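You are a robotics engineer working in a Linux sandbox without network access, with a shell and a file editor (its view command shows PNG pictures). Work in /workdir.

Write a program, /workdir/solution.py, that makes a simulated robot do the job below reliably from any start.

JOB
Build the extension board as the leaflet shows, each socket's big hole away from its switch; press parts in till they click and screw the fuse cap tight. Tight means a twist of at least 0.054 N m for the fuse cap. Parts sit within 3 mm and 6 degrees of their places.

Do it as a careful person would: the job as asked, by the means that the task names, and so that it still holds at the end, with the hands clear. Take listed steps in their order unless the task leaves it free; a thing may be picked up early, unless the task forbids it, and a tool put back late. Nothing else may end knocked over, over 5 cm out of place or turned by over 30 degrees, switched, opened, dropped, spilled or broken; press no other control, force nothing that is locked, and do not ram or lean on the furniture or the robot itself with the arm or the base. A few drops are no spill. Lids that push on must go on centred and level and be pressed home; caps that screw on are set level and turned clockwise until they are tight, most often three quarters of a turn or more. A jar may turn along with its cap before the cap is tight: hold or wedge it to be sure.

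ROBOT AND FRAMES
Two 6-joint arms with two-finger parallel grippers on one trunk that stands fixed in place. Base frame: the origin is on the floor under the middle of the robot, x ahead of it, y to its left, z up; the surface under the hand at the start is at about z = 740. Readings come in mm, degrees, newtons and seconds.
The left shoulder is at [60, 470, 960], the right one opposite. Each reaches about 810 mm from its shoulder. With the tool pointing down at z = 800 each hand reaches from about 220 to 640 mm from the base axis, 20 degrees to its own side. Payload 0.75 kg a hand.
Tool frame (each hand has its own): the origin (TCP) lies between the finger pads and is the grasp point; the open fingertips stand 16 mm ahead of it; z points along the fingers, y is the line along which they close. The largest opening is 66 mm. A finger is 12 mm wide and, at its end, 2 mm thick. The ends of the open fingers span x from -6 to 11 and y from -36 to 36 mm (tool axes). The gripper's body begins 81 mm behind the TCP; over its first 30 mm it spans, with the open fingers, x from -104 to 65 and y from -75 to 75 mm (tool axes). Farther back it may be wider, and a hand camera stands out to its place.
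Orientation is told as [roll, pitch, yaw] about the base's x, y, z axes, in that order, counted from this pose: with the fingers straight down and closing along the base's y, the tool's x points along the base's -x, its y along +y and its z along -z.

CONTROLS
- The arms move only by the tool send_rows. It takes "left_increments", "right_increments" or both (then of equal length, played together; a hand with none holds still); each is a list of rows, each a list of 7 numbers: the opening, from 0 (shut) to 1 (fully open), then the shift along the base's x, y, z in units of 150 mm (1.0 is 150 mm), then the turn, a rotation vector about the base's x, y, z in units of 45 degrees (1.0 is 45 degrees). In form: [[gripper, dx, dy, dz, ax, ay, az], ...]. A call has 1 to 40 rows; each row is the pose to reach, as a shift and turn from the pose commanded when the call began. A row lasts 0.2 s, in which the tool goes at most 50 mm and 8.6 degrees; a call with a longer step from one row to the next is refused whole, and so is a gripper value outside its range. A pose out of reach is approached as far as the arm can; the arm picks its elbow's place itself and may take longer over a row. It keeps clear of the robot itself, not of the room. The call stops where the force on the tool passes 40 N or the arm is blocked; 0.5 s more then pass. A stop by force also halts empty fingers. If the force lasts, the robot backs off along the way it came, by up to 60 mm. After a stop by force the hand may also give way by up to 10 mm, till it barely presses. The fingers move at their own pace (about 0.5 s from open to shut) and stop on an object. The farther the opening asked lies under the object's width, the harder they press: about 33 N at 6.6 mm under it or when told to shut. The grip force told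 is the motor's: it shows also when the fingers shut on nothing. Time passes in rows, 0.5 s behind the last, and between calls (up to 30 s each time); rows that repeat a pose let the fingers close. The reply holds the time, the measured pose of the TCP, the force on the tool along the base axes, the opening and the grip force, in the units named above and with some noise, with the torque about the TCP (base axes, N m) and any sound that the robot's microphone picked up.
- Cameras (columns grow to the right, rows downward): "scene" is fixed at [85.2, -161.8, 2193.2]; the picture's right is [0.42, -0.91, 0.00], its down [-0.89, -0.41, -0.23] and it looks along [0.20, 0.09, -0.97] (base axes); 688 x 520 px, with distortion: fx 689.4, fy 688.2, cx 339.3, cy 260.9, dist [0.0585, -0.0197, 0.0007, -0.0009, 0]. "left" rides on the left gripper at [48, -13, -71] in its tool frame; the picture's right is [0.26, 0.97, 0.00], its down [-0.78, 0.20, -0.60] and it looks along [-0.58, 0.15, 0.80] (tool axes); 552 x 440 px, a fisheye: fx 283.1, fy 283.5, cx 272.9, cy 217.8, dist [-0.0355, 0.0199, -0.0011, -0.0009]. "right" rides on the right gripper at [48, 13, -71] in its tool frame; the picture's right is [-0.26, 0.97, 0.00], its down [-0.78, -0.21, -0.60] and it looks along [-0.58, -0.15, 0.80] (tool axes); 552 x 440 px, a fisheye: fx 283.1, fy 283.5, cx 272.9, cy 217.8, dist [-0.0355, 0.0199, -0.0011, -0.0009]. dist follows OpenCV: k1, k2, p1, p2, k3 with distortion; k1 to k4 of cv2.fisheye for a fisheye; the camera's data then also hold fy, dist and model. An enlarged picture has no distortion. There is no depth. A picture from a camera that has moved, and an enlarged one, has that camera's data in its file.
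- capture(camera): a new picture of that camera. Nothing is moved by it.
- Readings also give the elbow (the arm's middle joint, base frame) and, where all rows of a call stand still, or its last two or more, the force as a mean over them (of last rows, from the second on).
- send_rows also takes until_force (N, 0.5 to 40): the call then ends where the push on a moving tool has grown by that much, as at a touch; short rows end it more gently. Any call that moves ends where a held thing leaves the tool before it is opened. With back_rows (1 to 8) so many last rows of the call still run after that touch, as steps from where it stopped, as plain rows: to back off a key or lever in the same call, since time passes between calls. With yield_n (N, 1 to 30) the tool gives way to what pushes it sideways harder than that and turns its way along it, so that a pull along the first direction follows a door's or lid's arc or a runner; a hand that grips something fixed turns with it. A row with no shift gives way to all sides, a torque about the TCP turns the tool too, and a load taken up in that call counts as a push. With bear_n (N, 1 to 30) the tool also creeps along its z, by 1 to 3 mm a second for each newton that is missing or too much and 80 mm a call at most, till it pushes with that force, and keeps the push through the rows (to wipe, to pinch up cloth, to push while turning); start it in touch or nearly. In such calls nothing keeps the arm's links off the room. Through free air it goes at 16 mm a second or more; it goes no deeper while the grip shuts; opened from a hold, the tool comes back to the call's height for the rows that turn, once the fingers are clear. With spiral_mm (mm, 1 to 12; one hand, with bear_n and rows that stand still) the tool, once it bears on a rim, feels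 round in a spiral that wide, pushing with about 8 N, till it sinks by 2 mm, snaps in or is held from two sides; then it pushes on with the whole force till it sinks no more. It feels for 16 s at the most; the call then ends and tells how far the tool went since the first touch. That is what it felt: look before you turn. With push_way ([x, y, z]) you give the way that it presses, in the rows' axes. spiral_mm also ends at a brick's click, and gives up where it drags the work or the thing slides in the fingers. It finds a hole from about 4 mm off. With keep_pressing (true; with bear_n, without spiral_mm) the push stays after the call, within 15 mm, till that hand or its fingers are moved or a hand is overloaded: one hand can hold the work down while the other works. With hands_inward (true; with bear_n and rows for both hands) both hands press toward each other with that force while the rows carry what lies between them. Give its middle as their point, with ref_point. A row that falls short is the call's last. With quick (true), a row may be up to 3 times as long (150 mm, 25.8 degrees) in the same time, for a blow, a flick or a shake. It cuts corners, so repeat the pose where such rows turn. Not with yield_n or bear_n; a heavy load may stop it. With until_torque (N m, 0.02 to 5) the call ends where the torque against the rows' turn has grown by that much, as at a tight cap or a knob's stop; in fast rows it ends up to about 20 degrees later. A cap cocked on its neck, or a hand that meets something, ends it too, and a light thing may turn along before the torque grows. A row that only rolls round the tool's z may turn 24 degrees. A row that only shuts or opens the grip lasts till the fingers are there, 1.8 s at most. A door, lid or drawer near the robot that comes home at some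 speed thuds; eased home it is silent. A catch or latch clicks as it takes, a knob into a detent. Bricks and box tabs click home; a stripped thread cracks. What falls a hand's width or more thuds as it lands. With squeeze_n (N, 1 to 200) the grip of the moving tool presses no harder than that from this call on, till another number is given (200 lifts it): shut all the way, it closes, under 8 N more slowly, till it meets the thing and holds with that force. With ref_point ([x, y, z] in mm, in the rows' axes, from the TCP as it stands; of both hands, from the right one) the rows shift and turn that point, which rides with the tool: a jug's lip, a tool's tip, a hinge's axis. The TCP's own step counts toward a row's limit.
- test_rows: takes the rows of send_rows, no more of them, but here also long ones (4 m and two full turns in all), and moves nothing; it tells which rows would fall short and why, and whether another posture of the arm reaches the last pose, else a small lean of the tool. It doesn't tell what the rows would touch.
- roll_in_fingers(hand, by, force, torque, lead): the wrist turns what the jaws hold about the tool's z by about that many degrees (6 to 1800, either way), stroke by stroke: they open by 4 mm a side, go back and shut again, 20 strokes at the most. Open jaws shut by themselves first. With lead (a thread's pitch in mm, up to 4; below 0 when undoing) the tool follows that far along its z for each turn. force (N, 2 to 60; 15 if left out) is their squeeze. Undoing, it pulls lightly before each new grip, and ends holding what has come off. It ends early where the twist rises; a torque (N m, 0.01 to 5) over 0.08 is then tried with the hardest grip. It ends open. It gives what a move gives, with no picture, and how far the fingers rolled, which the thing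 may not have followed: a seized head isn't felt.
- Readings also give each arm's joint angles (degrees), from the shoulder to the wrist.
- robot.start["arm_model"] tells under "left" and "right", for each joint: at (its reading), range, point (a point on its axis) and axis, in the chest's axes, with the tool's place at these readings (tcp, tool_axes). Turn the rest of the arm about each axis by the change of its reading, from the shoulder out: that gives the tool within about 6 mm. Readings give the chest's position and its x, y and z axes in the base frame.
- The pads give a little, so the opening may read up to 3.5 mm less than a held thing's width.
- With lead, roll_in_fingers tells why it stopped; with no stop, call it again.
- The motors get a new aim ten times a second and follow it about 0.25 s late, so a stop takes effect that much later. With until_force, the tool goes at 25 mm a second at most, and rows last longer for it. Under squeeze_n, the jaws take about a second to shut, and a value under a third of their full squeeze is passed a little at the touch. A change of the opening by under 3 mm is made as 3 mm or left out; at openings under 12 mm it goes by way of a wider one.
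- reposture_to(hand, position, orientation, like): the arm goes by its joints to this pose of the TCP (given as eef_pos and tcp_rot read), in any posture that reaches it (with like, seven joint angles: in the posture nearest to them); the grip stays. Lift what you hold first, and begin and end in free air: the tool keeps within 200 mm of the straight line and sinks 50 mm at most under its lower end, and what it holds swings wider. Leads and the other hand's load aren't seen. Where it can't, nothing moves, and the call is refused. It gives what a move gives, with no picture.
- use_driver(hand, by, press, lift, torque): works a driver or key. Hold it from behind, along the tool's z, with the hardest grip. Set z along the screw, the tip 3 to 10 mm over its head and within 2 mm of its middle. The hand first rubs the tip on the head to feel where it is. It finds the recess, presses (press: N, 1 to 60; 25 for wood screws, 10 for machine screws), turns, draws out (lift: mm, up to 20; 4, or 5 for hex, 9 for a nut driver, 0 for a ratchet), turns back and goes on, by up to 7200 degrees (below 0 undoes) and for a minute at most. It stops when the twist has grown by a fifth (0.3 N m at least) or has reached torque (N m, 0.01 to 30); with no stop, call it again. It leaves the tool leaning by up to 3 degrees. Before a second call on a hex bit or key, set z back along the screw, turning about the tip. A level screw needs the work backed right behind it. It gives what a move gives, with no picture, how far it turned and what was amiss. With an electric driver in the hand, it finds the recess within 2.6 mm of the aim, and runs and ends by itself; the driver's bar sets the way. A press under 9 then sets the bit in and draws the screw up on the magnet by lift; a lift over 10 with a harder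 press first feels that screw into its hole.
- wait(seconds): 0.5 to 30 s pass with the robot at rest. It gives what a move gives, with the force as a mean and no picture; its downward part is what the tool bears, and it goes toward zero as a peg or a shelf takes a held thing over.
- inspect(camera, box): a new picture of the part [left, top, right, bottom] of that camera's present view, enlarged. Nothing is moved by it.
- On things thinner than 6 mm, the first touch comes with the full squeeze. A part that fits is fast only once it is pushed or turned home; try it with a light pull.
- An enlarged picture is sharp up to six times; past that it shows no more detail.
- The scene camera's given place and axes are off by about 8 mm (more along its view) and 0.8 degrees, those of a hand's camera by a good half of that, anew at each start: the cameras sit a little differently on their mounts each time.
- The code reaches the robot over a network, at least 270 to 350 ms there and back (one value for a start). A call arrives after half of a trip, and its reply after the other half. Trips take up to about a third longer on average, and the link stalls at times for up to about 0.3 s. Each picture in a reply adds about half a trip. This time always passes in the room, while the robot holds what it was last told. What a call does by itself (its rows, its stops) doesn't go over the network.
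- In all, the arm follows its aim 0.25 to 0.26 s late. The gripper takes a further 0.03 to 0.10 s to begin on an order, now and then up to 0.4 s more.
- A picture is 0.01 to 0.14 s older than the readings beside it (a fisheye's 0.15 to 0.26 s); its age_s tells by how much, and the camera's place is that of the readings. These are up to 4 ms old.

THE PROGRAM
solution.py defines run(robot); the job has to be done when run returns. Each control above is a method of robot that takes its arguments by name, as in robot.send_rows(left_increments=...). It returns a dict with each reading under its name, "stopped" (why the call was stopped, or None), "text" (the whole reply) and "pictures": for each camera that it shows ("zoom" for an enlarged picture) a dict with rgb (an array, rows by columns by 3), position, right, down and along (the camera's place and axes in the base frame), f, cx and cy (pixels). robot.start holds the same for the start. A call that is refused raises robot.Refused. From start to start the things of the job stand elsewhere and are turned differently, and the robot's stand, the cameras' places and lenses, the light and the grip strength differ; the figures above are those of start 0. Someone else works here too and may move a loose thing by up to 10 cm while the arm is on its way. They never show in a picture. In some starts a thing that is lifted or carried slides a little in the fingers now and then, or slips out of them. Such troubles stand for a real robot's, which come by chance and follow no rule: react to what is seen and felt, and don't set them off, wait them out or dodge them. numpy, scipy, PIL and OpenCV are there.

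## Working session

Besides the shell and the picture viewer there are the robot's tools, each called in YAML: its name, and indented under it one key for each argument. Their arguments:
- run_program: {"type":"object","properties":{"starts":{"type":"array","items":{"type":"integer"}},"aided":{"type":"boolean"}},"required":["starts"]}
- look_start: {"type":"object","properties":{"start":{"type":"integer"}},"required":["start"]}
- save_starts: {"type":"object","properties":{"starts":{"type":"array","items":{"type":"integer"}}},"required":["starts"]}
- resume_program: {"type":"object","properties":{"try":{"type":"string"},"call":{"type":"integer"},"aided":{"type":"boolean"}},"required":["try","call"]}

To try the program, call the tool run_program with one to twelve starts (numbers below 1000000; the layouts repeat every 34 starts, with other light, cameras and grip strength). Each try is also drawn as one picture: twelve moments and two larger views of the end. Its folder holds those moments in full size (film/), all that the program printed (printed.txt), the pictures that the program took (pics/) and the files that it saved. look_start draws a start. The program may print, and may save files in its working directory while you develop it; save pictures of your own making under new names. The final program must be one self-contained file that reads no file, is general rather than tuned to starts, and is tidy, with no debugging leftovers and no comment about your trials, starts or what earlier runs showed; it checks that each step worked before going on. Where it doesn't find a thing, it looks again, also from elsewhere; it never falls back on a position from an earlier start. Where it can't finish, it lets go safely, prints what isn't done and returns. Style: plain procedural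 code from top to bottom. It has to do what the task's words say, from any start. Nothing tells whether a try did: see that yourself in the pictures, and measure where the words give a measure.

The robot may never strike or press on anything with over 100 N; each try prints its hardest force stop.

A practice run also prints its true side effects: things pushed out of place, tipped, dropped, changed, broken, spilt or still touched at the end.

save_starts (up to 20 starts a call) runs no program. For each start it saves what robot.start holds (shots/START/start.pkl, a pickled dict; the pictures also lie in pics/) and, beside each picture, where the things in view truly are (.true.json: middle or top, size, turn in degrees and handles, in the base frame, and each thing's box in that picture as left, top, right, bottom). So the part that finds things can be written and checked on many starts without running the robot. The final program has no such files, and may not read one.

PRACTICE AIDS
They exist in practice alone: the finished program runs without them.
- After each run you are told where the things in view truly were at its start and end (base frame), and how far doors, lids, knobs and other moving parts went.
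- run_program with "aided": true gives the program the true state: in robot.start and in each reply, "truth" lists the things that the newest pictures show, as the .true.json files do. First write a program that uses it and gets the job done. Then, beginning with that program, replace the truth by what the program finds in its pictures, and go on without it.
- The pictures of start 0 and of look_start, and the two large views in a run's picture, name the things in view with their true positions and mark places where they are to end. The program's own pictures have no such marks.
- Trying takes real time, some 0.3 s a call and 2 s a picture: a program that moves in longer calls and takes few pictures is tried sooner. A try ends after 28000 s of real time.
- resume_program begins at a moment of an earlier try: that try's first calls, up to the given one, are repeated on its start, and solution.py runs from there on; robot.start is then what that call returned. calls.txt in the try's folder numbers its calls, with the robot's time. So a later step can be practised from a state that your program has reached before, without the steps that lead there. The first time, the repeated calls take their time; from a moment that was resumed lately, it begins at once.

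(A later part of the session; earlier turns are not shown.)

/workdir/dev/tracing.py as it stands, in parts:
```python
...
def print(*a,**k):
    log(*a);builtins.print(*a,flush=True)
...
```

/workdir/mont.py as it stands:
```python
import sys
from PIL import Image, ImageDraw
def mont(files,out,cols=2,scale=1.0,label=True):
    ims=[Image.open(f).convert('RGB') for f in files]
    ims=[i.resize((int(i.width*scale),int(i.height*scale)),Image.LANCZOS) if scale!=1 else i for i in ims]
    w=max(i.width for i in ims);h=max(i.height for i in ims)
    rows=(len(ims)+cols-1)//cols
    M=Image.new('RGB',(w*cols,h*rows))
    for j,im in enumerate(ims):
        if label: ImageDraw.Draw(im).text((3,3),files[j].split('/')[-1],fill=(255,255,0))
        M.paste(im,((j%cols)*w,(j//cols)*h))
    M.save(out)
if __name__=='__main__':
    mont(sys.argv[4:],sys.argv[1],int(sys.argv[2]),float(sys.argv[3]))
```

View /workdir/runs/066_start48/film.png

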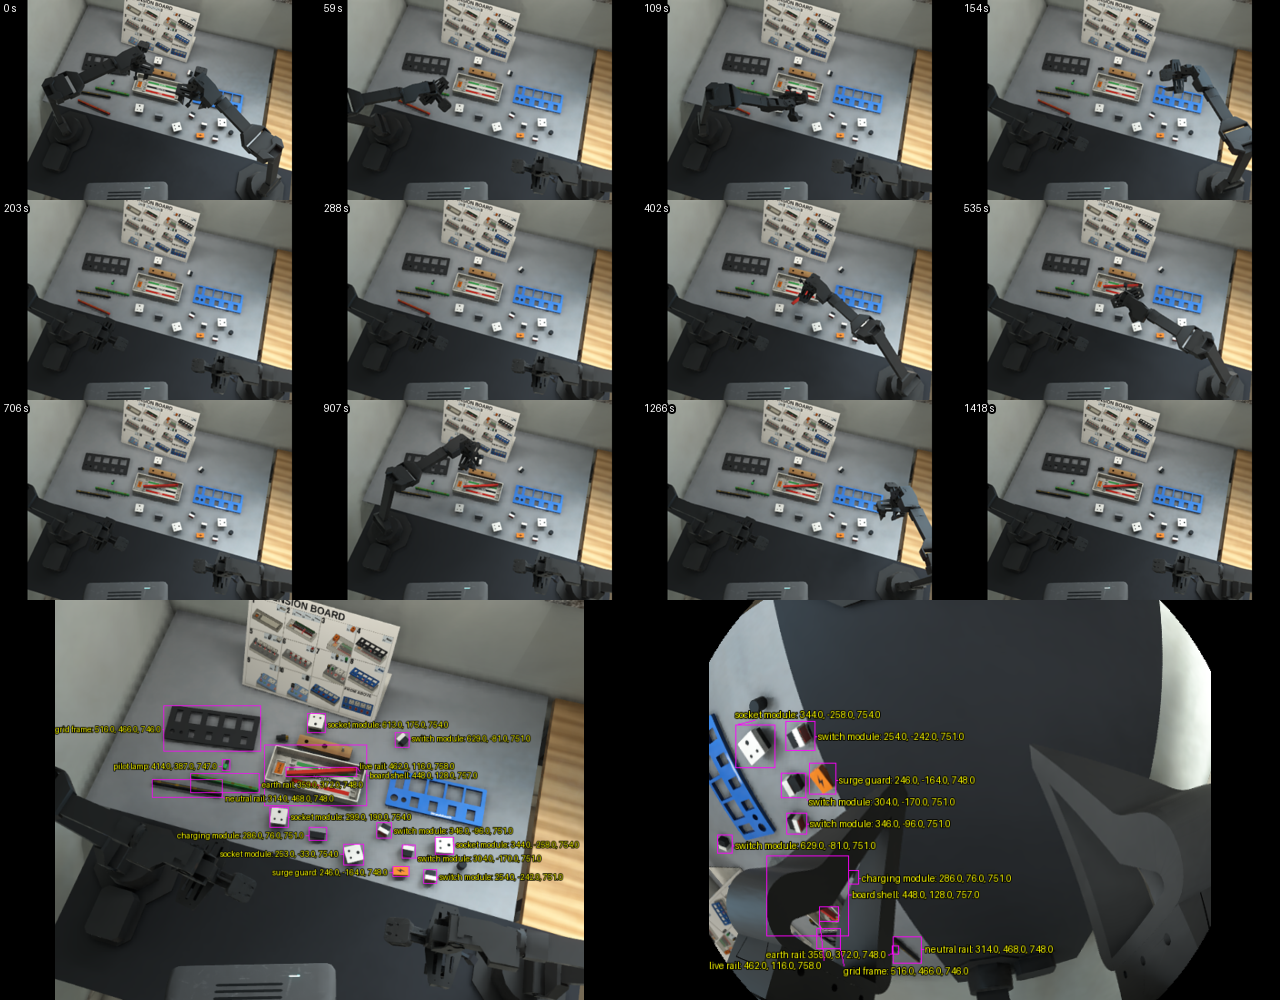

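```bash
cd /workdir && python3 mont.py v/m.jpg 3 0.6 runs/066_start48/o004.jpg runs/066_start48/o005.jpg runs/066_start48/o006.jpg runs/066_start48/o007.jpg runs/066_start48/o010.jpg runs/066_start48/o013.jpg runs/066_start48/o017.jpg runs/066_start48/o019.jpg runs/066_start48/o024.jpg; python3 -c "
from PIL import Image
print(Image.open('v/m.jpg').size)"
```

```text
(1143, 2055)
```

View /workdir/v/m.jpg

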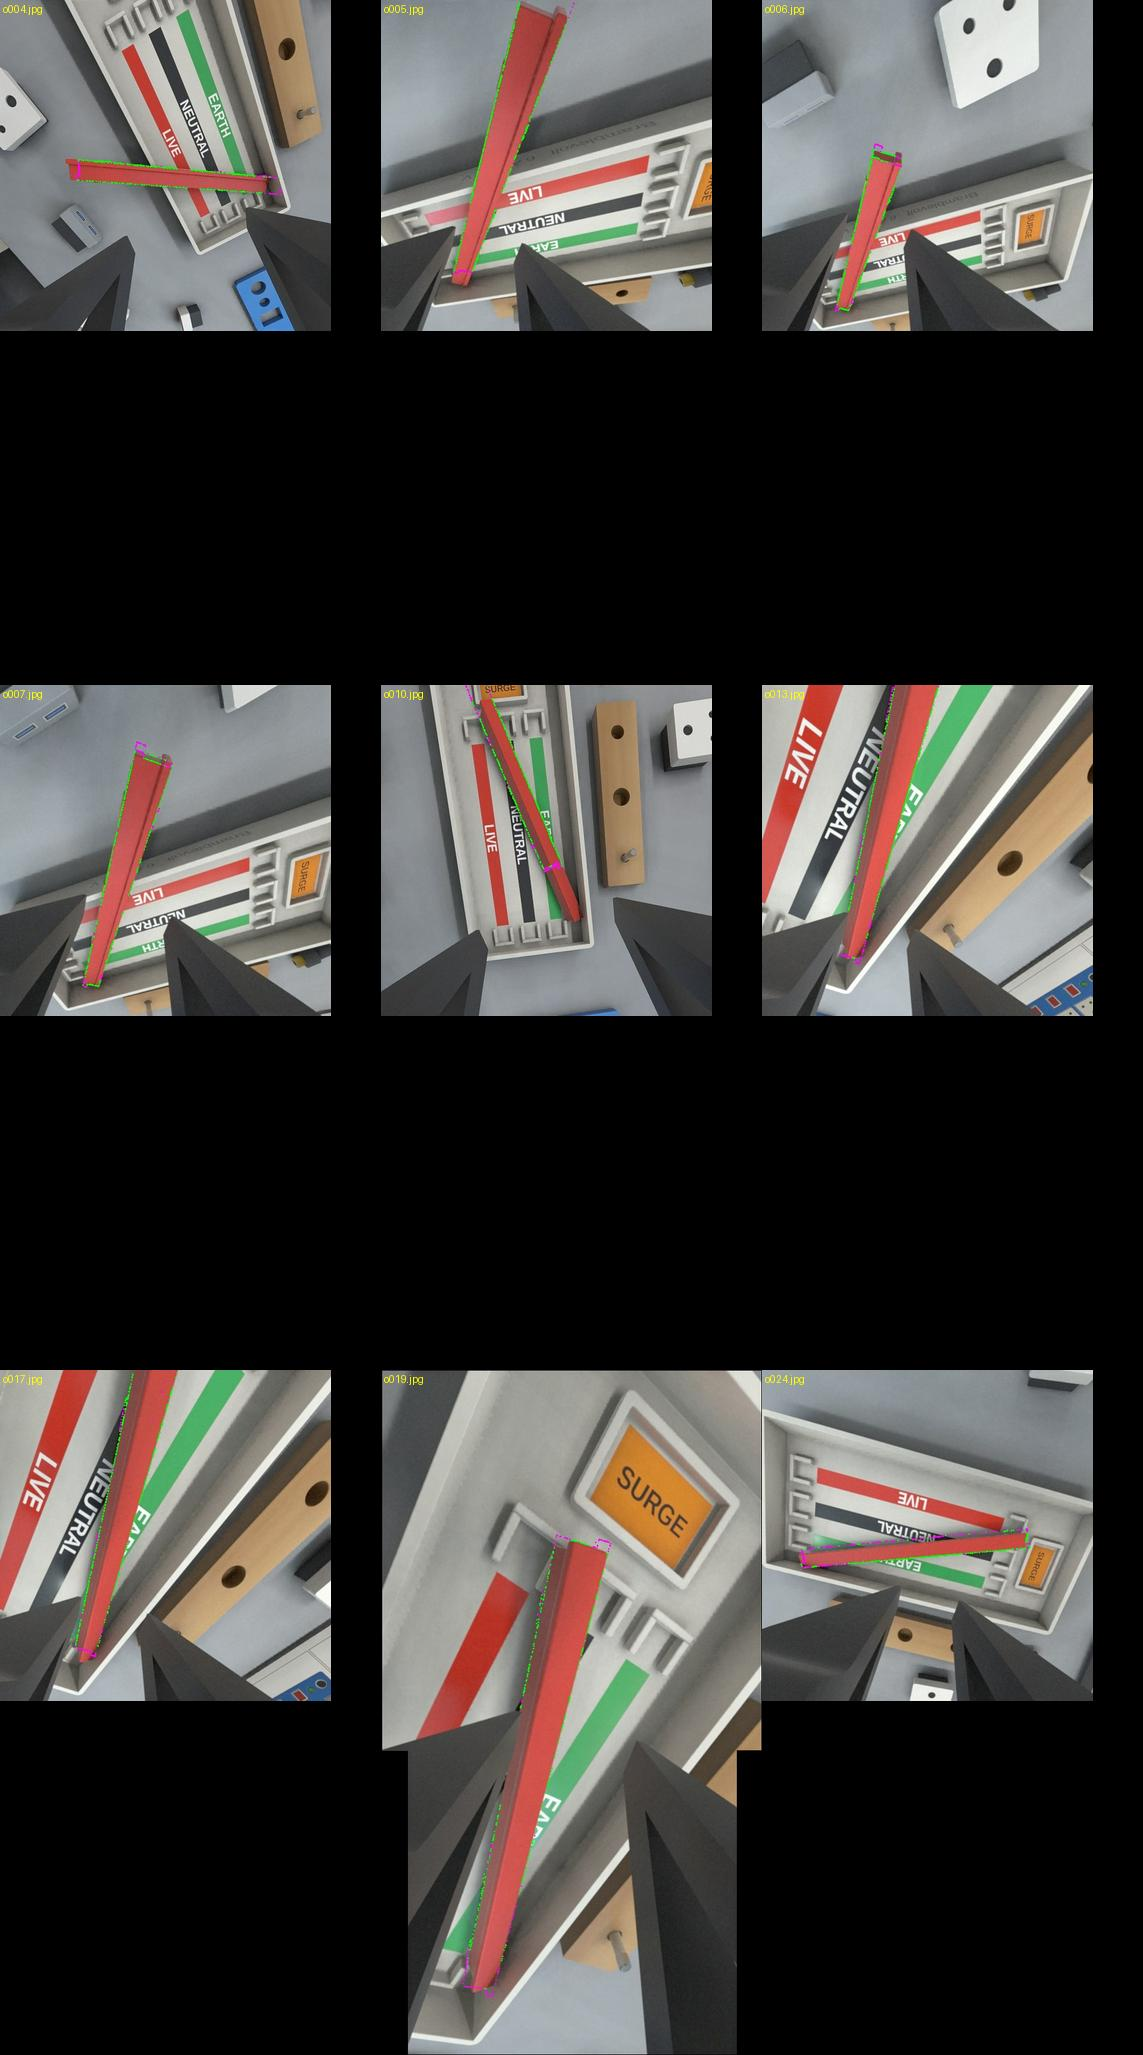

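```bash
cd /workdir && ls -d runs/05[0-9]_* runs/06[0-9]_* | sed 's/_start.*//' | uniq -c | tr '\n' ' '; echo; for d in runs/04[4-9]_* runs/05[0-9]_* runs/06[0-5]_*; do if grep -q "CHECKPOINT cal" $d/log.txt 2>/dev/null; then s=$(grep -E "slipped" $d/log.txt | sed -E 's/Setback: the (.*) has slipped.*/\1/' | tr '\n' ','); e=$(grep -c "is built" $d/log.txt); l=$(grep -o "===== [0-9]*" $d/log.txt | tail -1); echo "${d#runs/} ok=$e $l $s"; fi; done | awk '{printf "%s; ", $0}'
```

```text
      1 runs/050       4 runs/051       1 runs/052       2 runs/053       8 runs/054       1 runs/055       1 runs/056       1 runs/057       1 runs/058       1 runs/059       1 runs/060       1 runs/061       8 runs/062       1 runs/063       8 runs/064      12 runs/065       1 runs/066 
048_start0 ok=1 ===== 18 ; 048_start1 ok=0 ===== 13 ; 048_start9 ok=1 ===== 18 ; 049_start10 ok=1 ===== 18 ; 049_start12 ok=0 ===== 4 ; 049_start15 ok=0 ===== 17 ; 049_start16 ok=0 ===== 4 ; 049_start18 ok=0 ===== 5 ; 049_start19 ok=0 ===== 12 ; 049_start20 ok=0 ===== 1 ; 049_start21 ok=0 ===== 13 ; 049_start22 ok=0 ===== 5 ; 049_start3 ok=0 ===== 13 ; 049_start5 ok=0 ===== 17 ; 049_start7 ok=0 ===== 9 ; 051_start16 ok=0 ===== 7 socket,; 051_start20 ok=1 ===== 18 ; 051_start3 ok=1 ===== 18 ; 051_start7 ok=0 ===== 16 cover,; 053_start20 ok=0 ===== 2 ; 053_start7 ok=0 ===== 2 ; 054_start13 ok=1 ===== 18 ; 054_start16 ok=0 ===== 4 ; 054_start2 ok=1 ===== 18 ; 054_start26 ok=1 ===== 18 ; 054_start28 ok=1 ===== 18 ; 054_start6 ok=0 ===== 16 cover,cover,; 054_start7 ok=0 ===== 4 frame,; 062_start40 ok=1 ===== 18 ; 062_start41 ok=1 ===== 18 ; 062_start50 ok=1 ===== 18 ; 062_start57 ok=1 ===== 18 ; 062_start61 ok=1 ===== 18 cover,; 062_start63 ok=0 ===== 17 ; 062_start64 ok=0 ===== 14 ; 062_start67 ok=1 ===== 18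 socket,; 064_start35 ok=1 ===== 18 ; 064_start36 ok=1 ===== 18 ; 064_start37 ok=1 ===== 18 ; 064_start38 ok=1 ===== 18 ; 064_start39 ok=1 ===== 18 ; 064_start42 ok=1 ===== 18 ; 064_start97 ok=1 ===== 18 ; 064_start98 ok=1 ===== 18 frame,socket,; 065_start43 ok=1 ===== 18 ; 065_start44 ok=1 ===== 18 ; 065_start45 ok=1 ===== 18 ; 065_start46 ok=1 ===== 18 ; 065_start47 ok=1 ===== 18 ; 065_start48 ok=0 ===== 0 live rail,; 065_start49 ok=1 ===== 18 cover,; 065_start51 ok=0 ===== 18 cap,; 065_start52 ok=1 ===== 18 ; 065_start53 ok=1 ===== 18 ; 065_start54 ok=1 ===== 18 ; 065_start55 ok=1 ===== 18 ; 
```

```bash
cd /workdir && cat src/45_finding.py src/40_looking.py
```

```text
# ---------------------------------------------------------------- finding things on the table

COUNTS = {kind: 4 if kind in ("socket", "switch") else 1 for kind in MODELS}
LEAFLET_WIDTH = 430
STANDING = ("loose", "seated")
ROUND = ("holder", "lamp", "fuse", "cap")
PLATES = ("frame", "cover")
LONG = (*RAIL_PLACES, *PLATES)
# How each kind can rest: (tilt, turn about its own axis before the tilt), the usual way first.
RESTS = {kind: [(0, 0)] for kind in MODELS} | {kind: [(0, 0), (81.6, 90)] for kind in RAIL_PLACES} | {
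    "switch": [(82.9, 0), (0, 0), (81.1, 90), (180, 0)],
    "charger": [(82.9, 0), (0, 0), (81.1, 90), (180, 0)],
    "socket": [(0, 0), (180, 0), (76, 0), (76, 180), (81.1, 90), (81.1, -90)],
    "surge guard": [(0, 0), (90, 0), (90, 90)],
    "holder": [(90, 0), (0, 0)],
    "lamp": [(90, 0), (0, 0), (180, 0)],
    "fuse": [(90, 0)],
    "cap": [(0, 0), (90, 0), (180, 0)]}


def bounds(kind):
    points = MODELS[kind]["points"]
    return points.min(0), points.max(0)


def middle(kind):
    return np.mean(bounds(kind), 0)


def body_points(kind, spacing):
    """Points all through the box that holds a part."""
    lines = (np.linspace(a, b, int((b - a) / spacing) + 2) for a, b in zip(*bounds(kind)))
    return np.array(list(itertools.product(*lines)))


def resting(kind, rest):
    """The pose of a part that rests on z = 0, with its middle over the origin."""
    R = ry(rest[0]) @ rz(rest[1])
    lowest = 0 if kind == "frame" else (MODELS[kind]["points"] @ R[2]).min()
    return pose(R, (*-(R @ middle(kind))[:2], -lowest))


def centre_of(thing):
    return apply(thing["pose"], middle(thing["kind"]))


def tint(rgb):
    """How colours differ from the bare table's, in brightness and in hue."""
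    return (np.sqrt(rgb / COLOURS["table"]) - 1).astype(np.float32) @ OPPONENT


def sharpened(contrast):
    """Weakens what has soft edges, as shadows have."""
    return contrast - 0.7 * cv2.GaussianBlur(contrast, (0, 0), 3, borderType=cv2.BORDER_CONSTANT)


def table_spot(view, pixel):
    eye = view["pose"][:3, 3]
    return eye[:2] - (pixel - view["centre"])[..., ::-1] * (eye[2] - TABLE) / view["f"]


def add_contrast(view):
    """Takes the light and the table's own colour out of a top view, and marks the table's top in it."""
    size = view["rgb"].shape[1::-1]
    small = cv2.resize(view["smooth"], None, fx=1 / 6, fy=1 / 6, interpolation=cv2.INTER_AREA) + 1
    covered = cv2.resize(view["covered"] * 1.0, small.shape[1::-1], interpolation=cv2.INTER_AREA) > 0.99
    table = np.median(small[covered], 0) if covered.any() else COLOURS["table"]
    covered &= np.linalg.norm(tint(small / table * COLOURS["table"])[..., 1:], axis=2) < 0.1
    for tolerance in (0.3, 0.15, 0.1, 0.07):
        bare = (covered & (np.linalg.norm(tint(small / table * COLOURS["table"]), axis=2) < tolerance))[..., None]
        table = ((cv2.GaussianBlur(small * bare, (0, 0), 8) + 1e-3 * table)
                 / (cv2.GaussianBlur(np.float32(bare), (0, 0), 8)[..., None] + 1e-3))
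    top = cv2.findNonZero(cv2.morphologyEx(np.uint8(bare), cv2.MORPH_OPEN, np.ones((5, 5))))
    view["on table"] = np.zeros(size[::-1], np.uint8)
    if top is not None:
        cv2.fillConvexPoly(view["on table"], cv2.convexHull(top) * 6 + 3, 1)
    view["contrast"] = tint(view["smooth"] / cv2.resize(table, size) * COLOURS["table"]) * view["covered"][..., None]
    return view


def template(view, model, T, border):
    """A part's expected contrast, the pixels that count (it and a border), and their window."""
    pixels = project(view, apply(T, model["points"]))[0]
    window = (*(pixels.min(0) - border - 1).astype(int), *(pixels.max(0) + border + 2).astype(int))
    _, faces, colours, _, _ = draw(view, [(model, T)], window)
    mask = cv2.dilate(np.float32(faces > 0), cv2.getStructuringElement(cv2.MORPH_ELLIPSE, (2 * border + 1,) * 2))
    return cv2.GaussianBlur(tint(colours)[faces], (0, 0), 0.8) * mask[..., None], mask, window


def crop(image, window):
    x0, y0, x1, y1 = window
    return cv2.warpAffine(image, np.float32([[1, 0, -x0], [0, 1, -y0]]), (int(x1 - x0), int(y1 - y0)),
                          flags=cv2.INTER_NEAREST)


def likeness(view, model, T):
    """1 where the view shows just this part in this pose, 0 where it shows bare table."""
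    expected, mask, window = template(view, model, T, 3)
    seen = crop(view["contrast"], window) * mask[..., None]
    expected *= np.maximum(crop(np.float32(view["covered"]), window), 0.5)[..., None]
    return 2 * np.sum(seen * expected) / (np.sum(seen ** 2) + np.sum(expected ** 2))


def candidates(view, model, rest, yaws):
    """Poses at which templates of a part in this resting pose match the view, the best first."""
    size = np.ptp(model["points"], axis=0)
    scale = 4 if size[1] > 100 else 3 if size[0] > 100 else 2
    contrast = sharpened(cv2.resize(view["contrast"], None, fx=1 / scale, fy=1 / scale, interpolation=cv2.INTER_AREA))
    coarse = {"f": view["f"] / scale, "centre": (view["centre"] + 0.5) / scale - 0.5, "pose": view["pose"]}
    energy = (contrast ** 2).sum(2)
    allowed = cv2.resize(cv2.erode(view["on table"], np.ones((13, 13))), energy.shape[::-1],
                         interpolation=cv2.INTER_NEAREST)
    cell = int(coarse["f"] * min(8 / size[2], 0.5))
    found = []
    for v in range(0, energy.shape[0], cell):
        for u in range(0, energy.shape[1], cell):
            shape = np.array(energy[v:v + cell, u:u + cell].shape[::-1])
            if (energy * allowed)[max(v - 8, 0):v + cell + 8, max(u - 8, 0):u + cell + 8].max() < 0.05:
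                continue
            spot = table_spot(coarse, (u, v) + shape // 2)
            scores = []
            for yaw in yaws:
                expected, mask, window = template(coarse, model, at(*spot, TABLE, yaw) @ rest, 2)
                expected = sharpened(expected) * mask[..., None]
                window = window + np.r_[-(shape // 2), shape - 1 - shape // 2]
                cross = cv2.matchTemplate(crop(contrast, window), expected, cv2.TM_CCORR)
                power = cv2.matchTemplate(crop(energy, window), mask, cv2.TM_CCORR)
                scores.append(2 * cross / (power + np.sum(expected ** 2)))
            best = np.max(scores, 0) * allowed[v:v + cell, u:u + cell]
            for row, column in np.argwhere((best > 0.3) & (best == cv2.dilate(best, np.ones((9, 9))))):
                spot = table_spot(coarse, np.array([u + column, v + row]))
                yaw = yaws[np.argmax([score[row, column] for score in scores])]
                found.append((best[row, column], at(*spot, TABLE, yaw) @ rest))
    return [T for _, T in sorted(found, key=lambda match: -match[0])]


def lookalikes(kind, T):
    """This pose and those that look much like it."""
    if kind == "socket":
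        return list(T @ pose(rz(np.arange(0, 360, 45))))
    if kind in RAIL_PLACES and T[2, 2] < 0.7:
        return [T, at(*apply(T, middle(kind))[:2], TABLE, heading(T[:3, 0]))]
    if kind == "block":
        return list(T @ pose(rz([0, 180])))
    if kind in ("charger", "switch") and abs(T[2, 2]) < 0.7:
        pivot = pose(p=apply(T, (0, 0, 8 if kind == "charger" else 22)))
        return [T, pivot @ pose(rz(180)) @ inv(pivot) @ T]
    return [T]


def matches(view, kind, model, rest, count):
    """The best few places of a part in a view, fitted to the edges there: (merit, pose) for each."""
    size = np.ptp(model["points"], axis=0)
    yaws = np.arange(0, 180 if kind in (*RAIL_PLACES, "surge guard") and rest[0] == 0 else 360,
                     360 if kind in ROUND and rest[0] % 180 == 0 else 15 if size[0] < 100 else 3 if size[1] < 20 else 6)
    tried = []
    for T in candidates(view, model, resting(kind, rest), yaws):
        if len(tried) < count and all(norm((T - other)[:3, 3]) > size[0] / 5 + 4 for other in tried):
            tried.append(T)
    fits = [refine(view, model, T, T, spread((5, 5, 2), (1, 1, 8)), reaches=(6, 3, 2))
            for rough in tried for T in lookalikes(kind, rough)]
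    if size[0] > 100:
        fits += [locate(view, model, T, spread((3, 3, 1), (0.6, 0.6, 2)), reaches=(3, 2)) for T in tried]
    return [((likeness(view, model, fit["pose"]) + fit["score"]) / 2, fit["pose"]) for fit in fits if fit]


def settled(kind, T, eye):
    """The nearest pose in which a part rests on the table, along the line of sight."""
    rest = min((resting(kind, rest) for rest in RESTS[kind]), key=lambda rest: rest_error(kind, rest, T))
    centre, height = apply(T, middle(kind)), TABLE + apply(rest, middle(kind))[2]
    centre = eye + (centre - eye) * (height - eye[2]) / (centre[2] - eye[2])
    if kind in ROUND:
        yaw = heading(T[:3, 2]) if abs(rest[2, 2]) < 0.5 else 0
    else:
        yaw = heading((T[:3, :3] @ rest[:3, :3].T)[:, 0])
    return at(*centre[:2], TABLE, yaw) @ rest


def rest_error(kind, rest, T):
    return abs(rest[2, 2] - T[2, 2]) if kind in ROUND else norm(rest[2, :3] - T[2, :3])


def cover_up(view, outline):
    """Blanks what is explained already, so that no other part is found in it."""
    hull = cv2.convexHull(np.rint(outline).astype(np.int32))
    cv2.fillConvexPoly(view["contrast"], hull, (0, 0, 0))
    cv2.polylines(view["contrast"], [hull], True, (0, 0, 0), 3)


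def silhouette(view, thing):
    return project(view, apply(thing["pose"], MODELS[thing["kind"]]["points"]))[0]


def find_leaflet(view):
    """The middle of the leaflet's foot, with x pointing behind it: the nearest long edge with light behind."""
    light = cv2.blur(view["contrast"][..., 0], (5, 1))
    edge = np.float32(np.roll(light, 2, 0) - np.roll(light, -2, 0) > 0.06)
    lines = []
    for yaw in np.arange(-20, 20, 0.5):
        x, y = np.mgrid[540:820, -500:800]
        spots = apply(at(0, 0, TABLE, yaw), np.stack([x, y, 0 * x], -1))
        cover = cv2.blur(cv2.remap(edge, project(view, spots)[0].astype(np.float32), None, cv2.INTER_NEAREST),
                         (LEAFLET_WIDTH, 1), borderType=cv2.BORDER_CONSTANT)
        lines += [(cover[k].max(), at(0, 0, TABLE, yaw) @ at(x[k, 0], y[0, cover[k].argmax()], 0))
                  for k in np.argsort(-cover.max(1))[:12]]
    best = max(cover for cover, _ in lines)
    if best < 0.5:
        raise Setback("the leaflet isn't to be seen")
    return min((foot for cover, foot in lines if cover > 0.92 * best), key=lambda foot: foot[0, 3])


def fence_off(world, view):
    """Nothing is looked for at the robot's stand or the wall, nor on or behind the leaflet, which shows all parts."""
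    side = LEAFLET_WIDTH / 2
    leaflet = apply(world["leaflet"], [(x, y, z) for x, z in ((5, 0), (400, 0), (75, 140)) for y in (-side, side)])
    wall = box_corners((0, world["wall"] - 20, TABLE), (1000, world["wall"] + 500, TABLE))
    for outline in (leaflet, wall, box_corners((0, -700, TABLE), (190, 900, TABLE))):
        cv2.fillConvexPoly(view["on table"], cv2.convexHull(np.rint(project(view, outline)[0]).astype(np.int32)), 0)


def find_things(view, wanted, rests=1):
    """Finds up to so many of each kind, in so many ways of resting. Large kinds could hide small ones."""
    found = []
    for kinds in (["shell"], ["cover", "frame", "block"], [*RAIL_PLACES, "socket"],
                  ["surge guard", "switch", "holder", "charger", "lamp", "cap"], ["fuse"]):
        ranked = [(merit, T, kind, likeness(view, MODELS[kind], T))
                  for kind in kinds if wanted.get(kind) for rest in RESTS[kind][:rests]
                  for merit, T in matches(view, kind, MODELS[kind], rest, wanted[kind] + 11 + 60 // len(wanted) ** 2)]
        for merit, T, kind, whole in sorted(ranked, key=lambda match: -match[0]):
            lacking = sum(thing["kind"] == kind for thing in found) < wanted[kind]
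            if lacking and merit > (0.55 if kind == "shell" else 0.6) and likeness(view, MODELS[kind], T) > whole - 0.1:
                found.append({"kind": kind, "pose": settled(kind, T, view["pose"][:3, 3]), "state": "loose",
                              "doubted": merit < 0.8, "merit": merit})
                cover_up(view, silhouette(view, found[-1]))
    return found


# ---------------------------------------------------------------- pictures

def make_picture(rgb, f, centre, T):
    return {"rgb": rgb, "f": f, "centre": np.asarray(centre, float), "pose": T,
            "smooth": cv2.GaussianBlur(rgb.astype(np.float32), (0, 0), 1.0)}


def enlarge(world, camera, lens, points, largest):
    """Enlarged pictures that hold these points (camera frame), each of so many pixels' width at most."""
    points = points[points[:, 2] > NEAR]
    if not len(points):
        return []
    slopes = points[:, :2] / points[:, 2:]
    radius = np.linalg.norm(slopes, axis=1, keepdims=True) + 1e-9
    if camera == "scene":
        slopes = slopes * (1 + lens["dist"][0] * np.minimum(radius, 1) ** 2)
    else:
        slopes = slopes * np.arctan(radius) / radius
    pixels = slopes * lens["f"] + (lens["cx"], lens["cy"])
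    size = np.array(lens["rgb"].shape[1::-1])
    low, high = np.maximum(pixels.min(0), 0), np.minimum(pixels.max(0), size)
    if (high - low < 12).any():
        return []
    xs, ys = (np.linspace(a, b - 12, int((b - a) / largest) + 2).astype(int).tolist() for a, b in zip(low, high))
    zooms = [world["robot"].inspect(camera=camera, box=[x0, y0, x1 + 12, y1 + 12])["pictures"]["zoom"]
             for x0, x1 in zip(xs, xs[1:]) for y0, y1 in zip(ys, ys[1:])]
    return [make_picture(zoom["rgb"], zoom["f"], (zoom["cx"] - 0.5, zoom["cy"] - 0.5), given_pose(zoom))
            for zoom in zooms]


def lens_matrix(picture):
    (cx, cy), f = picture["centre"], picture["f"]
    return np.array([[f, 0, cx], [0, f, cy], [0, 0, 1]]) @ picture["pose"][:3, :3].T


def joined(pictures, view, size):
    """Pictures that were taken from one place, as another view from there of this width and height."""
    total, weight = np.zeros((*size[::-1], 3), np.float32), np.zeros(size[::-1], np.float32)
    for picture in pictures:
        H = lens_matrix(view) @ np.linalg.inv(lens_matrix(picture))
        inner = np.pad(np.ones(np.array(picture["rgb"].shape[:2]) - 4, np.uint8), 2)
        share = cv2.warpPerspective(cv2.distanceTransform(inner, cv2.DIST_L1, 3) ** 2, H, size.tolist())
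        total += cv2.warpPerspective(picture["rgb"], H, size.tolist()) * share[..., None]
        weight += share
    view = make_picture((total / (weight[..., None] + 1e-6)).astype(np.uint8), view["f"], view["centre"], view["pose"])
    return {**view, "covered": weight > 0.5}


def panorama(pictures):
    """Joins enlarged parts of one camera's view."""
    slopes = np.vstack([([(0, 0), picture["rgb"].shape[1::-1]] - picture["centre"]) / picture["f"]
                        for picture in pictures])
    slopes = np.clip(slopes, -1.7, 1.7)
    f = min(max(picture["f"] for picture in pictures), 1150 / np.ptp(slopes, axis=0).max())
    view = {"f": f, "centre": -slopes.min(0) * f, "pose": pictures[-1]["pose"]}
    return joined(pictures, view, (np.ptp(slopes, axis=0) * f).astype(int))


def hand_picture(world, arm, points, largest=330):
    pictures = enlarge(world, arm["hand"], arm["lens"], apply(inv(tool_pose(arm) @ arm["camera"]), points), largest)
    if not pictures:
        raise Setback(f"the {arm['hand']} camera doesn't look at the work")
    picture = panorama(pictures) if len(pictures) > 1 else pictures[0]
    read, given = forward(arm["hand"], arm["joints"]), shifted(picture["pose"], -arm["camera shift"])
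    creep = (given - read @ arm["camera"])[:3, 3]
    arm["joints"] = backward(arm["hand"], shifted(read, creep))
    picture["mounted"] = inv(forward(arm["hand"], arm["joints"])) @ given
    picture["pose"] = tool_pose(arm) @ arm["lens error"] @ picture["mounted"]
    return picture


def fingers(arm):
    """The fingers as a thing that hides others."""
    return solid(finger_faces(arm["opening"])), tool_pose(arm)


def surroundings(kind, T, margin):
    low, high = bounds(kind)
    return apply(T, box_corners(low - margin, high + margin))


def box_corners(low, high):
    return np.array([(x, y, z) for x in (low[0], high[0]) for y in (low[1], high[1]) for z in (low[2], high[2])])


def top_view(pictures, low, high):
    """Joins pictures that were taken from one place into a view straight down, a pixel to a mm of table."""
    eye = pictures[0]["pose"][:3, 3]
    view = {"f": eye[2] - TABLE, "centre": (np.array(high) - eye[:2])[::-1],
            "pose": pose(np.array([[0, -1, 0], [-1, 0, 0], [0, 0, -1.0]]), eye)}
    return joined(pictures, view, np.subtract(high, low).astype(int)[::-1])


WORK_LOW, WORK_HIGH = (150, -580), (810, 800)


def scene_tiles(world):
    lens, tiles = world["robot"].start["pictures"]["scene"], []
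    xs, ys = np.linspace(WORK_LOW[0], WORK_HIGH[0], 3), np.linspace(WORK_LOW[1], WORK_HIGH[1], 5)
    for x0, x1 in zip(xs, xs[1:]):
        for y0, y1 in zip(ys, ys[1:]):
            corners = box_corners((x0 - 10, y0 - 10, TABLE), (x1 + 10, y1 + 10, TABLE))
            tiles += enlarge(world, "scene", lens, apply(inv(given_pose(lens)), corners), 1000)
    return tiles
```

```bash
cd /workdir && cat src/20_vision.py; cat src/50_clearance.py
```

```text
# ---------------------------------------------------------------- drawing and fitting models

def project(picture, points):
    """Pixels and depths of points in the base frame."""
    X = apply(inv(picture["pose"]), points)
    depth = np.maximum(X[..., 2], 1e-3)
    return picture["f"] * X[..., :2] / depth[..., None] + picture["centre"], X[..., 2]


def clip_near(ring):
    """The part of a polygon (camera frame) that lies in front of the camera."""
    ahead = ring[:, 2] > NEAR
    if ahead.all() or not ahead.any():
        return ring[ahead]
    kept = []
    for a, b in zip(ring, np.roll(ring, -1, 0)):
        if a[2] > NEAR:
            kept.append(a)
        if (a[2] > NEAR) != (b[2] > NEAR):
            kept.append(a + (b - a) * (NEAR - a[2]) / (b[2] - a[2]))
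    return np.array(kept)


def draw(picture, things, window):
    """Draws (model, pose) pairs: the inverse depth and the face number of each pixel.

    Also gives the colour, the thing and the surface of each face; face 0 is the background.
    """
    x0, y0, x1, y1 = window
    f, centre = picture["f"], picture["centre"] - (x0, y0)
    size = np.array([x1 - x0, y1 - y0])
    nearness = np.zeros(size[::-1], np.float32)
    faces = np.zeros(size[::-1], np.int32)
    ray_x, ray_y = ((np.arange(size[k], dtype=np.float32) - np.float32(centre[k])) / np.float32(f)
                    for k in (0, 1))
    colours, owners, surfaces = [COLOURS["shaded table"][None]], [[-1]], [[-1]]
    first = 1
    for number, (model, T) in enumerate(things):
        M = inv(picture["pose"]) @ T
        X = apply(M, model["points"])
        normals = model["normals"] @ M[:3, :3].T
        starts = model["starts"]
        offsets = np.sum(normals * X[starts], 1)
        pixels = f * X[:, :2] / np.maximum(X[:, 2:], NEAR) + centre
        low, high = np.minimum.reduceat(pixels, starts), np.maximum.reduceat(pixels, starts)
        cut = np.minimum.reduceat(X[:, 2], starts) <= NEAR
        shown = (offsets < -0.02) & (np.maximum.reduceat(X[:, 2], starts) > NEAR)
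        shown &= cut | ((high > 0).all(1) & (low < size).all(1))
        for k in np.flatnonzero(shown):
            if cut[k]:
                rings = [clip_near(X[ring]) for ring in model["rings"][k]]
                rings = [f * ring[:, :2] / ring[:, 2:] + centre for ring in rings if len(ring)]
                low[k], high[k] = rings[0].min(0), rings[0].max(0)
            else:
                rings = [pixels[ring] for ring in model["rings"][k]]
            left, top = max(int(low[k, 0]), 0), max(int(low[k, 1]), 0)
            right, bottom = min(int(high[k, 0]) + 2, size[0]), min(int(high[k, 1]) + 2, size[1])
            if right <= left or bottom <= top:
                continue
            mask = np.zeros((bottom - top, right - left), np.uint8)
            cv2.fillPoly(mask, [np.rint((ring - (left, top)) * 16).astype(np.int32) for ring in rings],
                         1, shift=4)
            a, b, c = (normals[k] / offsets[k]).astype(np.float32)
            plane = (a * ray_x[left:right] + c) + (b * ray_y[top:bottom, None])
            np.minimum(plane, np.float32(1 / max(X[model["rings"][k][0], 2].min(), NEAR)), out=plane)
            front = mask.view(bool) & (plane > nearness[top:bottom, left:right])
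            np.copyto(nearness[top:bottom, left:right], plane, where=front)
            np.copyto(faces[top:bottom, left:right], first + k, where=front)
        light = 0.47 + 0.53 * np.maximum(model["normals"] @ T[2, :3], -0.3)
        colours.append(model["colours"] * light[:, None])
        owners.append(np.full(len(starts), number))
        surfaces.append(model["surfaces"] + first)
        first += len(starts)
    return nearness, faces, np.vstack(colours), np.concatenate(owners), np.concatenate(surfaces)


def model_edges(picture, model, T, others=(), margin=0, count=500):
    """Points on the edges of a model that the picture should show, given what hides them.

    Gives the points (model frame), the edges' normals in the picture and the colours on the
    side that each normal points away from and toward.
    """
    height, width = picture["rgb"].shape[:2]
    pixels, depth = project(picture, apply(T, model["points"]))
    low, high = np.array([-margin, -margin]), np.array([width + margin, height + margin])
    if depth.min() > NEAR:
        low, high = np.maximum(low, pixels.min(0) - 8), np.minimum(high, pixels.max(0) + 8)
    if (high - low < 12).any() or depth.max() < NEAR:
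        return None
    window = (*low.astype(int), *high.astype(int))
    nearness, faces, colours, owners, surfaces = draw(picture, [(model, T), *others], window)
    surface = surfaces[faces]
    border = np.zeros(surface.shape, bool)
    border[:, :-1] = surface[:, 1:] != surface[:, :-1]
    across = np.zeros(surface.shape, bool)
    across[:-1] = surface[1:] != surface[:-1]
    border |= across
    border[:5], border[-5:], border[:, :5], border[:, -5:] = False, False, False, False
    v, u = np.nonzero(border)
    v2, u2 = v + across[v, u], u + ~across[v, u]
    second = nearness[v2, u2] > nearness[v, u]
    v, v2, u, u2 = (np.where(second, b, a) for a, b in ((v, v2), (v2, v), (u, u2), (u2, u)))
    own = np.flatnonzero(owners[faces[v, u]] == 0)
    rng = np.random.default_rng(0)
    own = rng.permutation(own)[:4 * count]
    if len(own) < 10:
        return None
    v, u, v2, u2 = v[own], u[own], v2[own], u2[own]
    dy, dx = (grid.ravel() for grid in np.mgrid[-4:5, -4:5])
    weights = np.exp(-(dx ** 2 + dy ** 2) / 10.0)
    patch = surface[v[:, None] + dy.clip(-3, 3), u[:, None] + dx.clip(-3, 3)]
    inner, outer = patch == surface[v, u][:, None], patch == surface[v2, u2][:, None]
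    normals = ((outer * 1.0 - inner) * weights) @ np.c_[dx, dy]
    length = np.linalg.norm(normals, axis=1)
    normals /= length[:, None] + 1e-9
    sides = []
    for way in (-2, 2):
        sides.append(faces[np.rint(v + way * normals[:, 1]).astype(int),
                           np.rint(u + way * normals[:, 0]).astype(int)])
    inside, outside = colours[sides[0]], colours[sides[1]]
    contrast = np.linalg.norm(outside - inside, axis=1) / np.linalg.norm(outside + inside + 30, axis=1)
    shiny = np.isin(sides, np.flatnonzero(model["shiny"]) + 1).any(0)
    keep = np.flatnonzero((length > 12) & ((contrast > 0.07) | shiny))
    if len(keep) < 10:
        return None
    direction = (heading(normals[keep]) // 20 % 9).astype(int)
    keep = keep[np.argsort(rng.random(len(keep)) * np.bincount(direction)[direction] ** 0.6)[:count]]
    rays = np.c_[(np.c_[u, v] + window[:2] - picture["centre"]) / picture["f"], np.ones(len(u))]
    points = apply(inv(T) @ picture["pose"], rays[keep] / nearness[v, u][keep, None])
    return {"points": points, "normals": normals[keep], "inside": inside[keep], "outside": outside[keep],
            "faint": contrast[keep] < 0.2, "shiny": shiny[keep]}


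def sample(image, pixels):
    pixels = pixels.astype(np.float32)
    return cv2.remap(image, pixels[..., 0], pixels[..., 1], cv2.INTER_LINEAR,
                     borderMode=cv2.BORDER_REPLICATE)


def edge_strength(before, after, edges):
    """How much a step in colour is like the expected one, from 0 to 1.

    Light can reverse a faint step, and shiny metal can show any colour.
    """
    expected = (edges["outside"] - edges["inside"]) @ OPPONENT
    expected /= np.linalg.norm(expected, axis=1, keepdims=True) + 1e-9
    step = (after - before) @ OPPONENT
    along = np.einsum("nkc,nc->nk", step, expected.astype(np.float32))
    along = np.maximum(along, along * np.float32(-0.6 * edges["faint"][:, None]))
    size = np.linalg.norm(step, axis=2) + 1e-3
    along[edges["shiny"]] = size[edges["shiny"]]
    relative = along * (along / size) ** 2 / ((before + after).mean(2) + 40)
    return relative / (relative + 0.06), along


def find_edges(picture, edges, pixels, reach):
    """The best matching edge along each normal: its offset in pixels and its strength."""
    steps = np.arange(-reach - 2, reach + 3)
    profile = sample(picture["smooth"], pixels[:, None] + edges["normals"][:, None] * steps[:, None])
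    strength, slope = edge_strength(profile[:, :-2], profile[:, 2:], edges)
    peak = (slope[:, 1:-1] >= slope[:, :-2]) & (slope[:, 1:-1] > slope[:, 2:])
    merit = strength[:, 1:-1] * peak * np.exp(-0.7 * (steps[2:-2] / reach) ** 2)
    best = merit.argmax(1)
    rows = np.arange(len(best))
    a, b, c = (slope[rows, best + k] for k in range(3))
    offset = best - reach + 0.5 * (a - c) / np.minimum(a - 2 * b + c, -1e-6)
    height, width = picture["rgb"].shape[:2]
    seen = ((pixels > 3) & (pixels < (width - 4, height - 4))).all(1) & (profile.sum(2).min(1) > 1)
    found = seen & (merit[rows, best] > 0.1)
    return np.where(found, offset, 99.0), np.where(found, strength[rows, best + 1], 0.0), seen


def pixel_motion(picture, T, points):
    """Pixels of model points, and how they move with a twist of the model."""
    arms = points @ T[:3, :3].T
    pixels, depth = project(picture, arms + T[:3, 3])
    axes = picture["pose"][:3, :3].T
    slopes = (pixels - picture["centre"]) / picture["f"]
    by_shift = (axes[:2] - slopes[:, :, None] * axes[2]) * (picture["f"] / depth)[:, None, None]
    return pixels, np.concatenate([by_shift, np.cross(arms[:, None], by_shift) * DEG], 2)


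def refine(picture, model, T, prior, covariance, others=(), reaches=(12, 6, 3)):
    """Moves a model onto its edges in the picture; the prior holds what they leave open.

    A seventh unknown lets the model swell by a tenth of a mm, so that a small part's size says
    little about its distance.
    """
    stiffness = np.linalg.inv(block_diag(covariance, 0.1 ** 2))
    for reach in reaches:
        edges = model_edges(picture, model, T, others)
        if edges is None:
            return None
        for cutoff in np.geomspace(reach + 1, reach / 2 + 0.5, 5):
            pixels, motion = pixel_motion(picture, T, edges["points"])
            offset, strength, seen = find_edges(picture, edges, pixels, reach)
            J = np.einsum("nk,nkj->nj", edges["normals"], motion)
            zoom, outward = np.linalg.norm(J[:, :3], axis=1), pixels - pixels.mean(0)
            J = np.c_[J, np.sum(edges["normals"] * outward, 1) * zoom / np.sqrt(outward.var(0).sum())]
            weight = strength * np.maximum(1 - (offset / cutoff) ** 2, 0) ** 2
            weight *= min(1, 60 / len(weight)) / ((0.2 * reach) ** 2 + (0.1 * zoom) ** 2)
            information = J.T @ (J * weight[:, None]) + stiffness
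            pull = J.T @ (weight * offset) + stiffness[:, :6] @ twist_to(T, prior)
            T = nudged(T, np.linalg.solve(information, pull)[:6])
    return {**judge(picture, edges, T), "covariance": np.linalg.inv(information)[:6, :6]}


def judge(picture, edges, T):
    """Scores a pose by the share of the model's edges that the picture shows right there."""
    pixels, depth = project(picture, apply(T, edges["points"]))
    offset, strength, seen = find_edges(picture, edges, pixels, 3)
    matched = (np.abs(offset) < np.hypot(1.4, 0.18 * picture["f"] / depth)) * np.minimum(strength / 0.35, 1)
    return {"pose": T, "score": matched.sum() / max(seen.sum(), 10), "edges": edges, "matched": matched}


def has_its_colours(picture, model, T, others):
    """True if what the picture shows inside the model's outline is about as light as it and of its hue."""
    _, faces, colours, owners, _ = draw(picture, [(model, T), *others], (0, 0, *picture["rgb"].shape[1::-1]))
    own = (owners[faces] == 0) & picture["rgb"].any(2)
    error = np.median(np.log((picture["smooth"][own] + 15) / (colours[faces[own]] + 15)), 0)
    return abs(error.mean()) < 0.75 and norm(error - error.mean()) < 0.6


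def rough_poses(picture, model, prior, covariance, others=(), count=3):
    """Tries many poses out of the prior's spread and gives the few that match best."""
    edges = model_edges(picture, model, prior, others, margin=40, count=120)
    if edges is None:
        return []
    pixels, motion = pixel_motion(picture, prior, edges["points"])
    J = np.einsum("nk,nkj->nj", edges["normals"], motion)
    root = np.linalg.cholesky(covariance)
    _, sizes, axes = np.linalg.svd(J @ root / np.sqrt(len(J)), full_matrices=False)
    basis = root @ axes.T
    rng = np.random.default_rng(0)
    blur = float(np.clip(np.prod(np.maximum(sizes[:3], 3)) ** (1 / 3) / 2.5, 2.5, 12))
    tries = rng.normal(size=(2000, 6)) * np.where(sizes > blur, 1.25, 0.5)
    height, width = picture["rgb"].shape[:2]
    for _ in range(3):
        moved = pixels[:, None] + np.einsum("nkj,hj->nhk", motion @ basis, tries)
        side = edges["normals"][:, None] * blur
        strength = edge_strength(sample(picture["smooth"], moved - side),
                                 sample(picture["smooth"], moved + side), edges)[0]
        seen = ((moved > 0) & (moved < (width, height))).all(2)
        merit = np.where(seen, strength, 0.2).mean(0) - 0.003 * (tries ** 2).sum(1)
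        ranked = tries[np.argsort(-merit)]
        best = []
        while len(best) < 6 and len(ranked):
            best.append(ranked[0])
            ranked = ranked[np.linalg.norm((ranked - ranked[0]) * sizes, axis=1) > 1.5 * blur]
        jitter = rng.normal(size=(600, 6)) * np.minimum(0.7 * blur / (sizes + 1e-6), 0.7)
        jitter[:len(best)] = 0
        tries = np.resize(best, (600, 6)) + jitter
        blur = max(0.55 * blur, 2.0)
    return [nudged(prior, basis @ z) for z in best[:count]]


def locate(picture, model, prior, covariance, others=(), good=0.8, reaches=(12, 6, 3)):
    """The pose of a model in a picture, near the prior; None if it is not in view."""
    fits = []
    for T in rough_poses(picture, model, prior, covariance, others):
        fit = refine(picture, model, T, prior, covariance, others, reaches)
        if fit:
            fits.append(fit)
            if fit["score"] > good:
                break
    return max(fits, key=lambda fit: fit["score"], default=None)


# ---------------------------------------------------------------- keeping clear of things
# The room is a map of heights with cells of 1 mm. What clears it stays clear when raised.

MAP_LOW, MAP_SIZE = np.array([100, -720]), np.array([820, 1600])
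MARGINS, TIGHT_MARGINS = (2, 5, 10), (1, 2, 6)
OVERHEAD = {"f": 1e6, "centre": np.zeros(2),
            "pose": pose(np.array([[0, 1, 0], [1, 0, 0], [0, 0, -1.0]]), (*MAP_LOW, TABLE + 1e6))}


def frame_points(x0, x1, y0, y1, z, spacing):
    """Points along the sides of a level rectangle."""
    corners = level(rectangle(x1 - x0, y1 - y0, (x0 + x1) / 2, (y0 + y1) / 2), z)
    return np.vstack([np.linspace(a, b, int(norm(b - a) / spacing) + 1, endpoint=False)
                      for a, b in zip(corners, np.roll(corners, 1, 0))])


def finger_points(heights, spacing):
    """Points on both fingers when they are shut."""
    half = np.vstack([frame_points(*(np.interp(-z, -FINGER[:, 0], FINGER[:, k]) for k in (1, 2, 3, 4)), z, spacing)
                      for z in heights]) + (0, 0.01, 0)
    return np.vstack([half, half * (1, -1, 1)])


FINGERTIP = np.array([2.8, 0, 16])
TIP_POINTS = finger_points((16, 12, 8, 3, -3, -9, -14), 7)
ROOT_POINTS = finger_points((-24, -35, -50, -65), 20)
BODY_POINTS = np.vstack([frame_points(*section, 18) for section in (
    (-35, 30, -75, 75, -81), (-35, 30, -75, 75, -115), (30, 66, -34, 34, -70), (30, 66, -34, 34, -97),
    (-104, -70, -23, 23, -88), (-117, -70, -23, 23, -108), (-110, -60, -23, 23, -135),
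    (-40, 40, -40, 40, -160), (-40, 40, -45, 45, -210))])


def opened(points, opening):
    return points + np.sign(points[:, 1:2]) * (0, opening / 2, 0)


def room_heights(world):
    """The table, the robot's stand, the wall and the leaflet."""
    x, y = np.ogrid[:MAP_SIZE[0], :MAP_SIZE[1]]
    x, y = x + MAP_LOW[0], y + MAP_LOW[1]
    heights = np.full(MAP_SIZE, TABLE, np.float32)
    stand = np.mean([apply(arm["foot"], SHOULDERS[hand]) for hand, arm in world["arms"].items()], 0)
    heights[(x < stand[0] + 118) & (np.abs(y - stand[1]) < 620)] = 834
    heights[np.hypot(x - stand[0], np.abs(y - stand[1]) - 470) < 115] = 940
    foot = world["leaflet"]
    behind, along = ((x - foot[0, 3]) * foot[0, k] + (y - foot[1, 3]) * foot[1, k] for k in (0, 1))
    sheet = (behind > -6) & (np.abs(along) < LEAFLET_WIDTH / 2 + 15)
    heights[sheet] = TABLE + np.minimum((behind[sheet] + 10) / np.tan(27 * DEG), 280)
    heights[:, y[0] > world["wall"]] = 2000
    return heights


def relief(world, without=()):
    """The heights of the room and its things, grown sideways by each of the margins."""
    things = [(MODELS[thing["kind"]], thing["pose"]) for thing in world["things"]
              if thing["state"] in STANDING and not any(thing is other for other in without)]
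    nearness = draw(OVERHEAD, things, (0, 0, *MAP_SIZE[::-1]))[0].astype(float)
    heights = np.maximum(world["room"], TABLE + 1e6 - 1 / np.maximum(nearness, 1e-9)).astype(np.float32)
    maps = []
    for step in np.diff((0, *world.get("margins", MARGINS))):
        heights = cv2.dilate(heights, cv2.getStructuringElement(cv2.MORPH_ELLIPSE, (2 * int(step) + 1,) * 2))
        maps.append(heights)
    return maps


def clearances(maps, poses, points):
    """For each map and each pose, how high the lowest of these points stays above the map."""
    gaps = np.zeros((len(maps), len(poses)), np.float32)
    points = points.T.astype(np.float32)
    for first in range(0, len(poses), 2000):
        T = poses[first:first + 2000].astype(np.float32)
        x, y, z = (T[:, k, :3] @ points + T[:, k, 3:] for k in range(3))
        cells = (np.clip((x + np.float32(0.5 - MAP_LOW[0])).astype(np.int32), 0, MAP_SIZE[0] - 1) * MAP_SIZE[1]
                 + np.clip((y + np.float32(0.5 - MAP_LOW[1])).astype(np.int32), 0, MAP_SIZE[1] - 1))
        for k, heights in enumerate(maps):
            gaps[k, first:first + 2000] = (z - heights.take(cells)).min(1)
    return gaps


def near_stand(arm, q, points):
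    """True where the robot, by its own reckoning, would not let these points come so near to its stand."""
    X = apply(forward(arm["hand"], q), points)
    return ((X[..., 0] < 183) & (X[..., 2] < 840)).any(-1)


def hand_points(arm):
    """Points on the whole hand and on what it holds."""
    points = [opened(TIP_POINTS, arm["opening"]), opened(ROOT_POINTS, arm["opening"]), BODY_POINTS]
    if arm["held"]:
        low, high = bounds(arm["held"]["kind"])
        points += [apply(arm["in hand"], frame_points(low[0], high[0], low[1], high[1], z, 12))
                   for z in (low[2], high[2])]
    return np.vstack(points)
```

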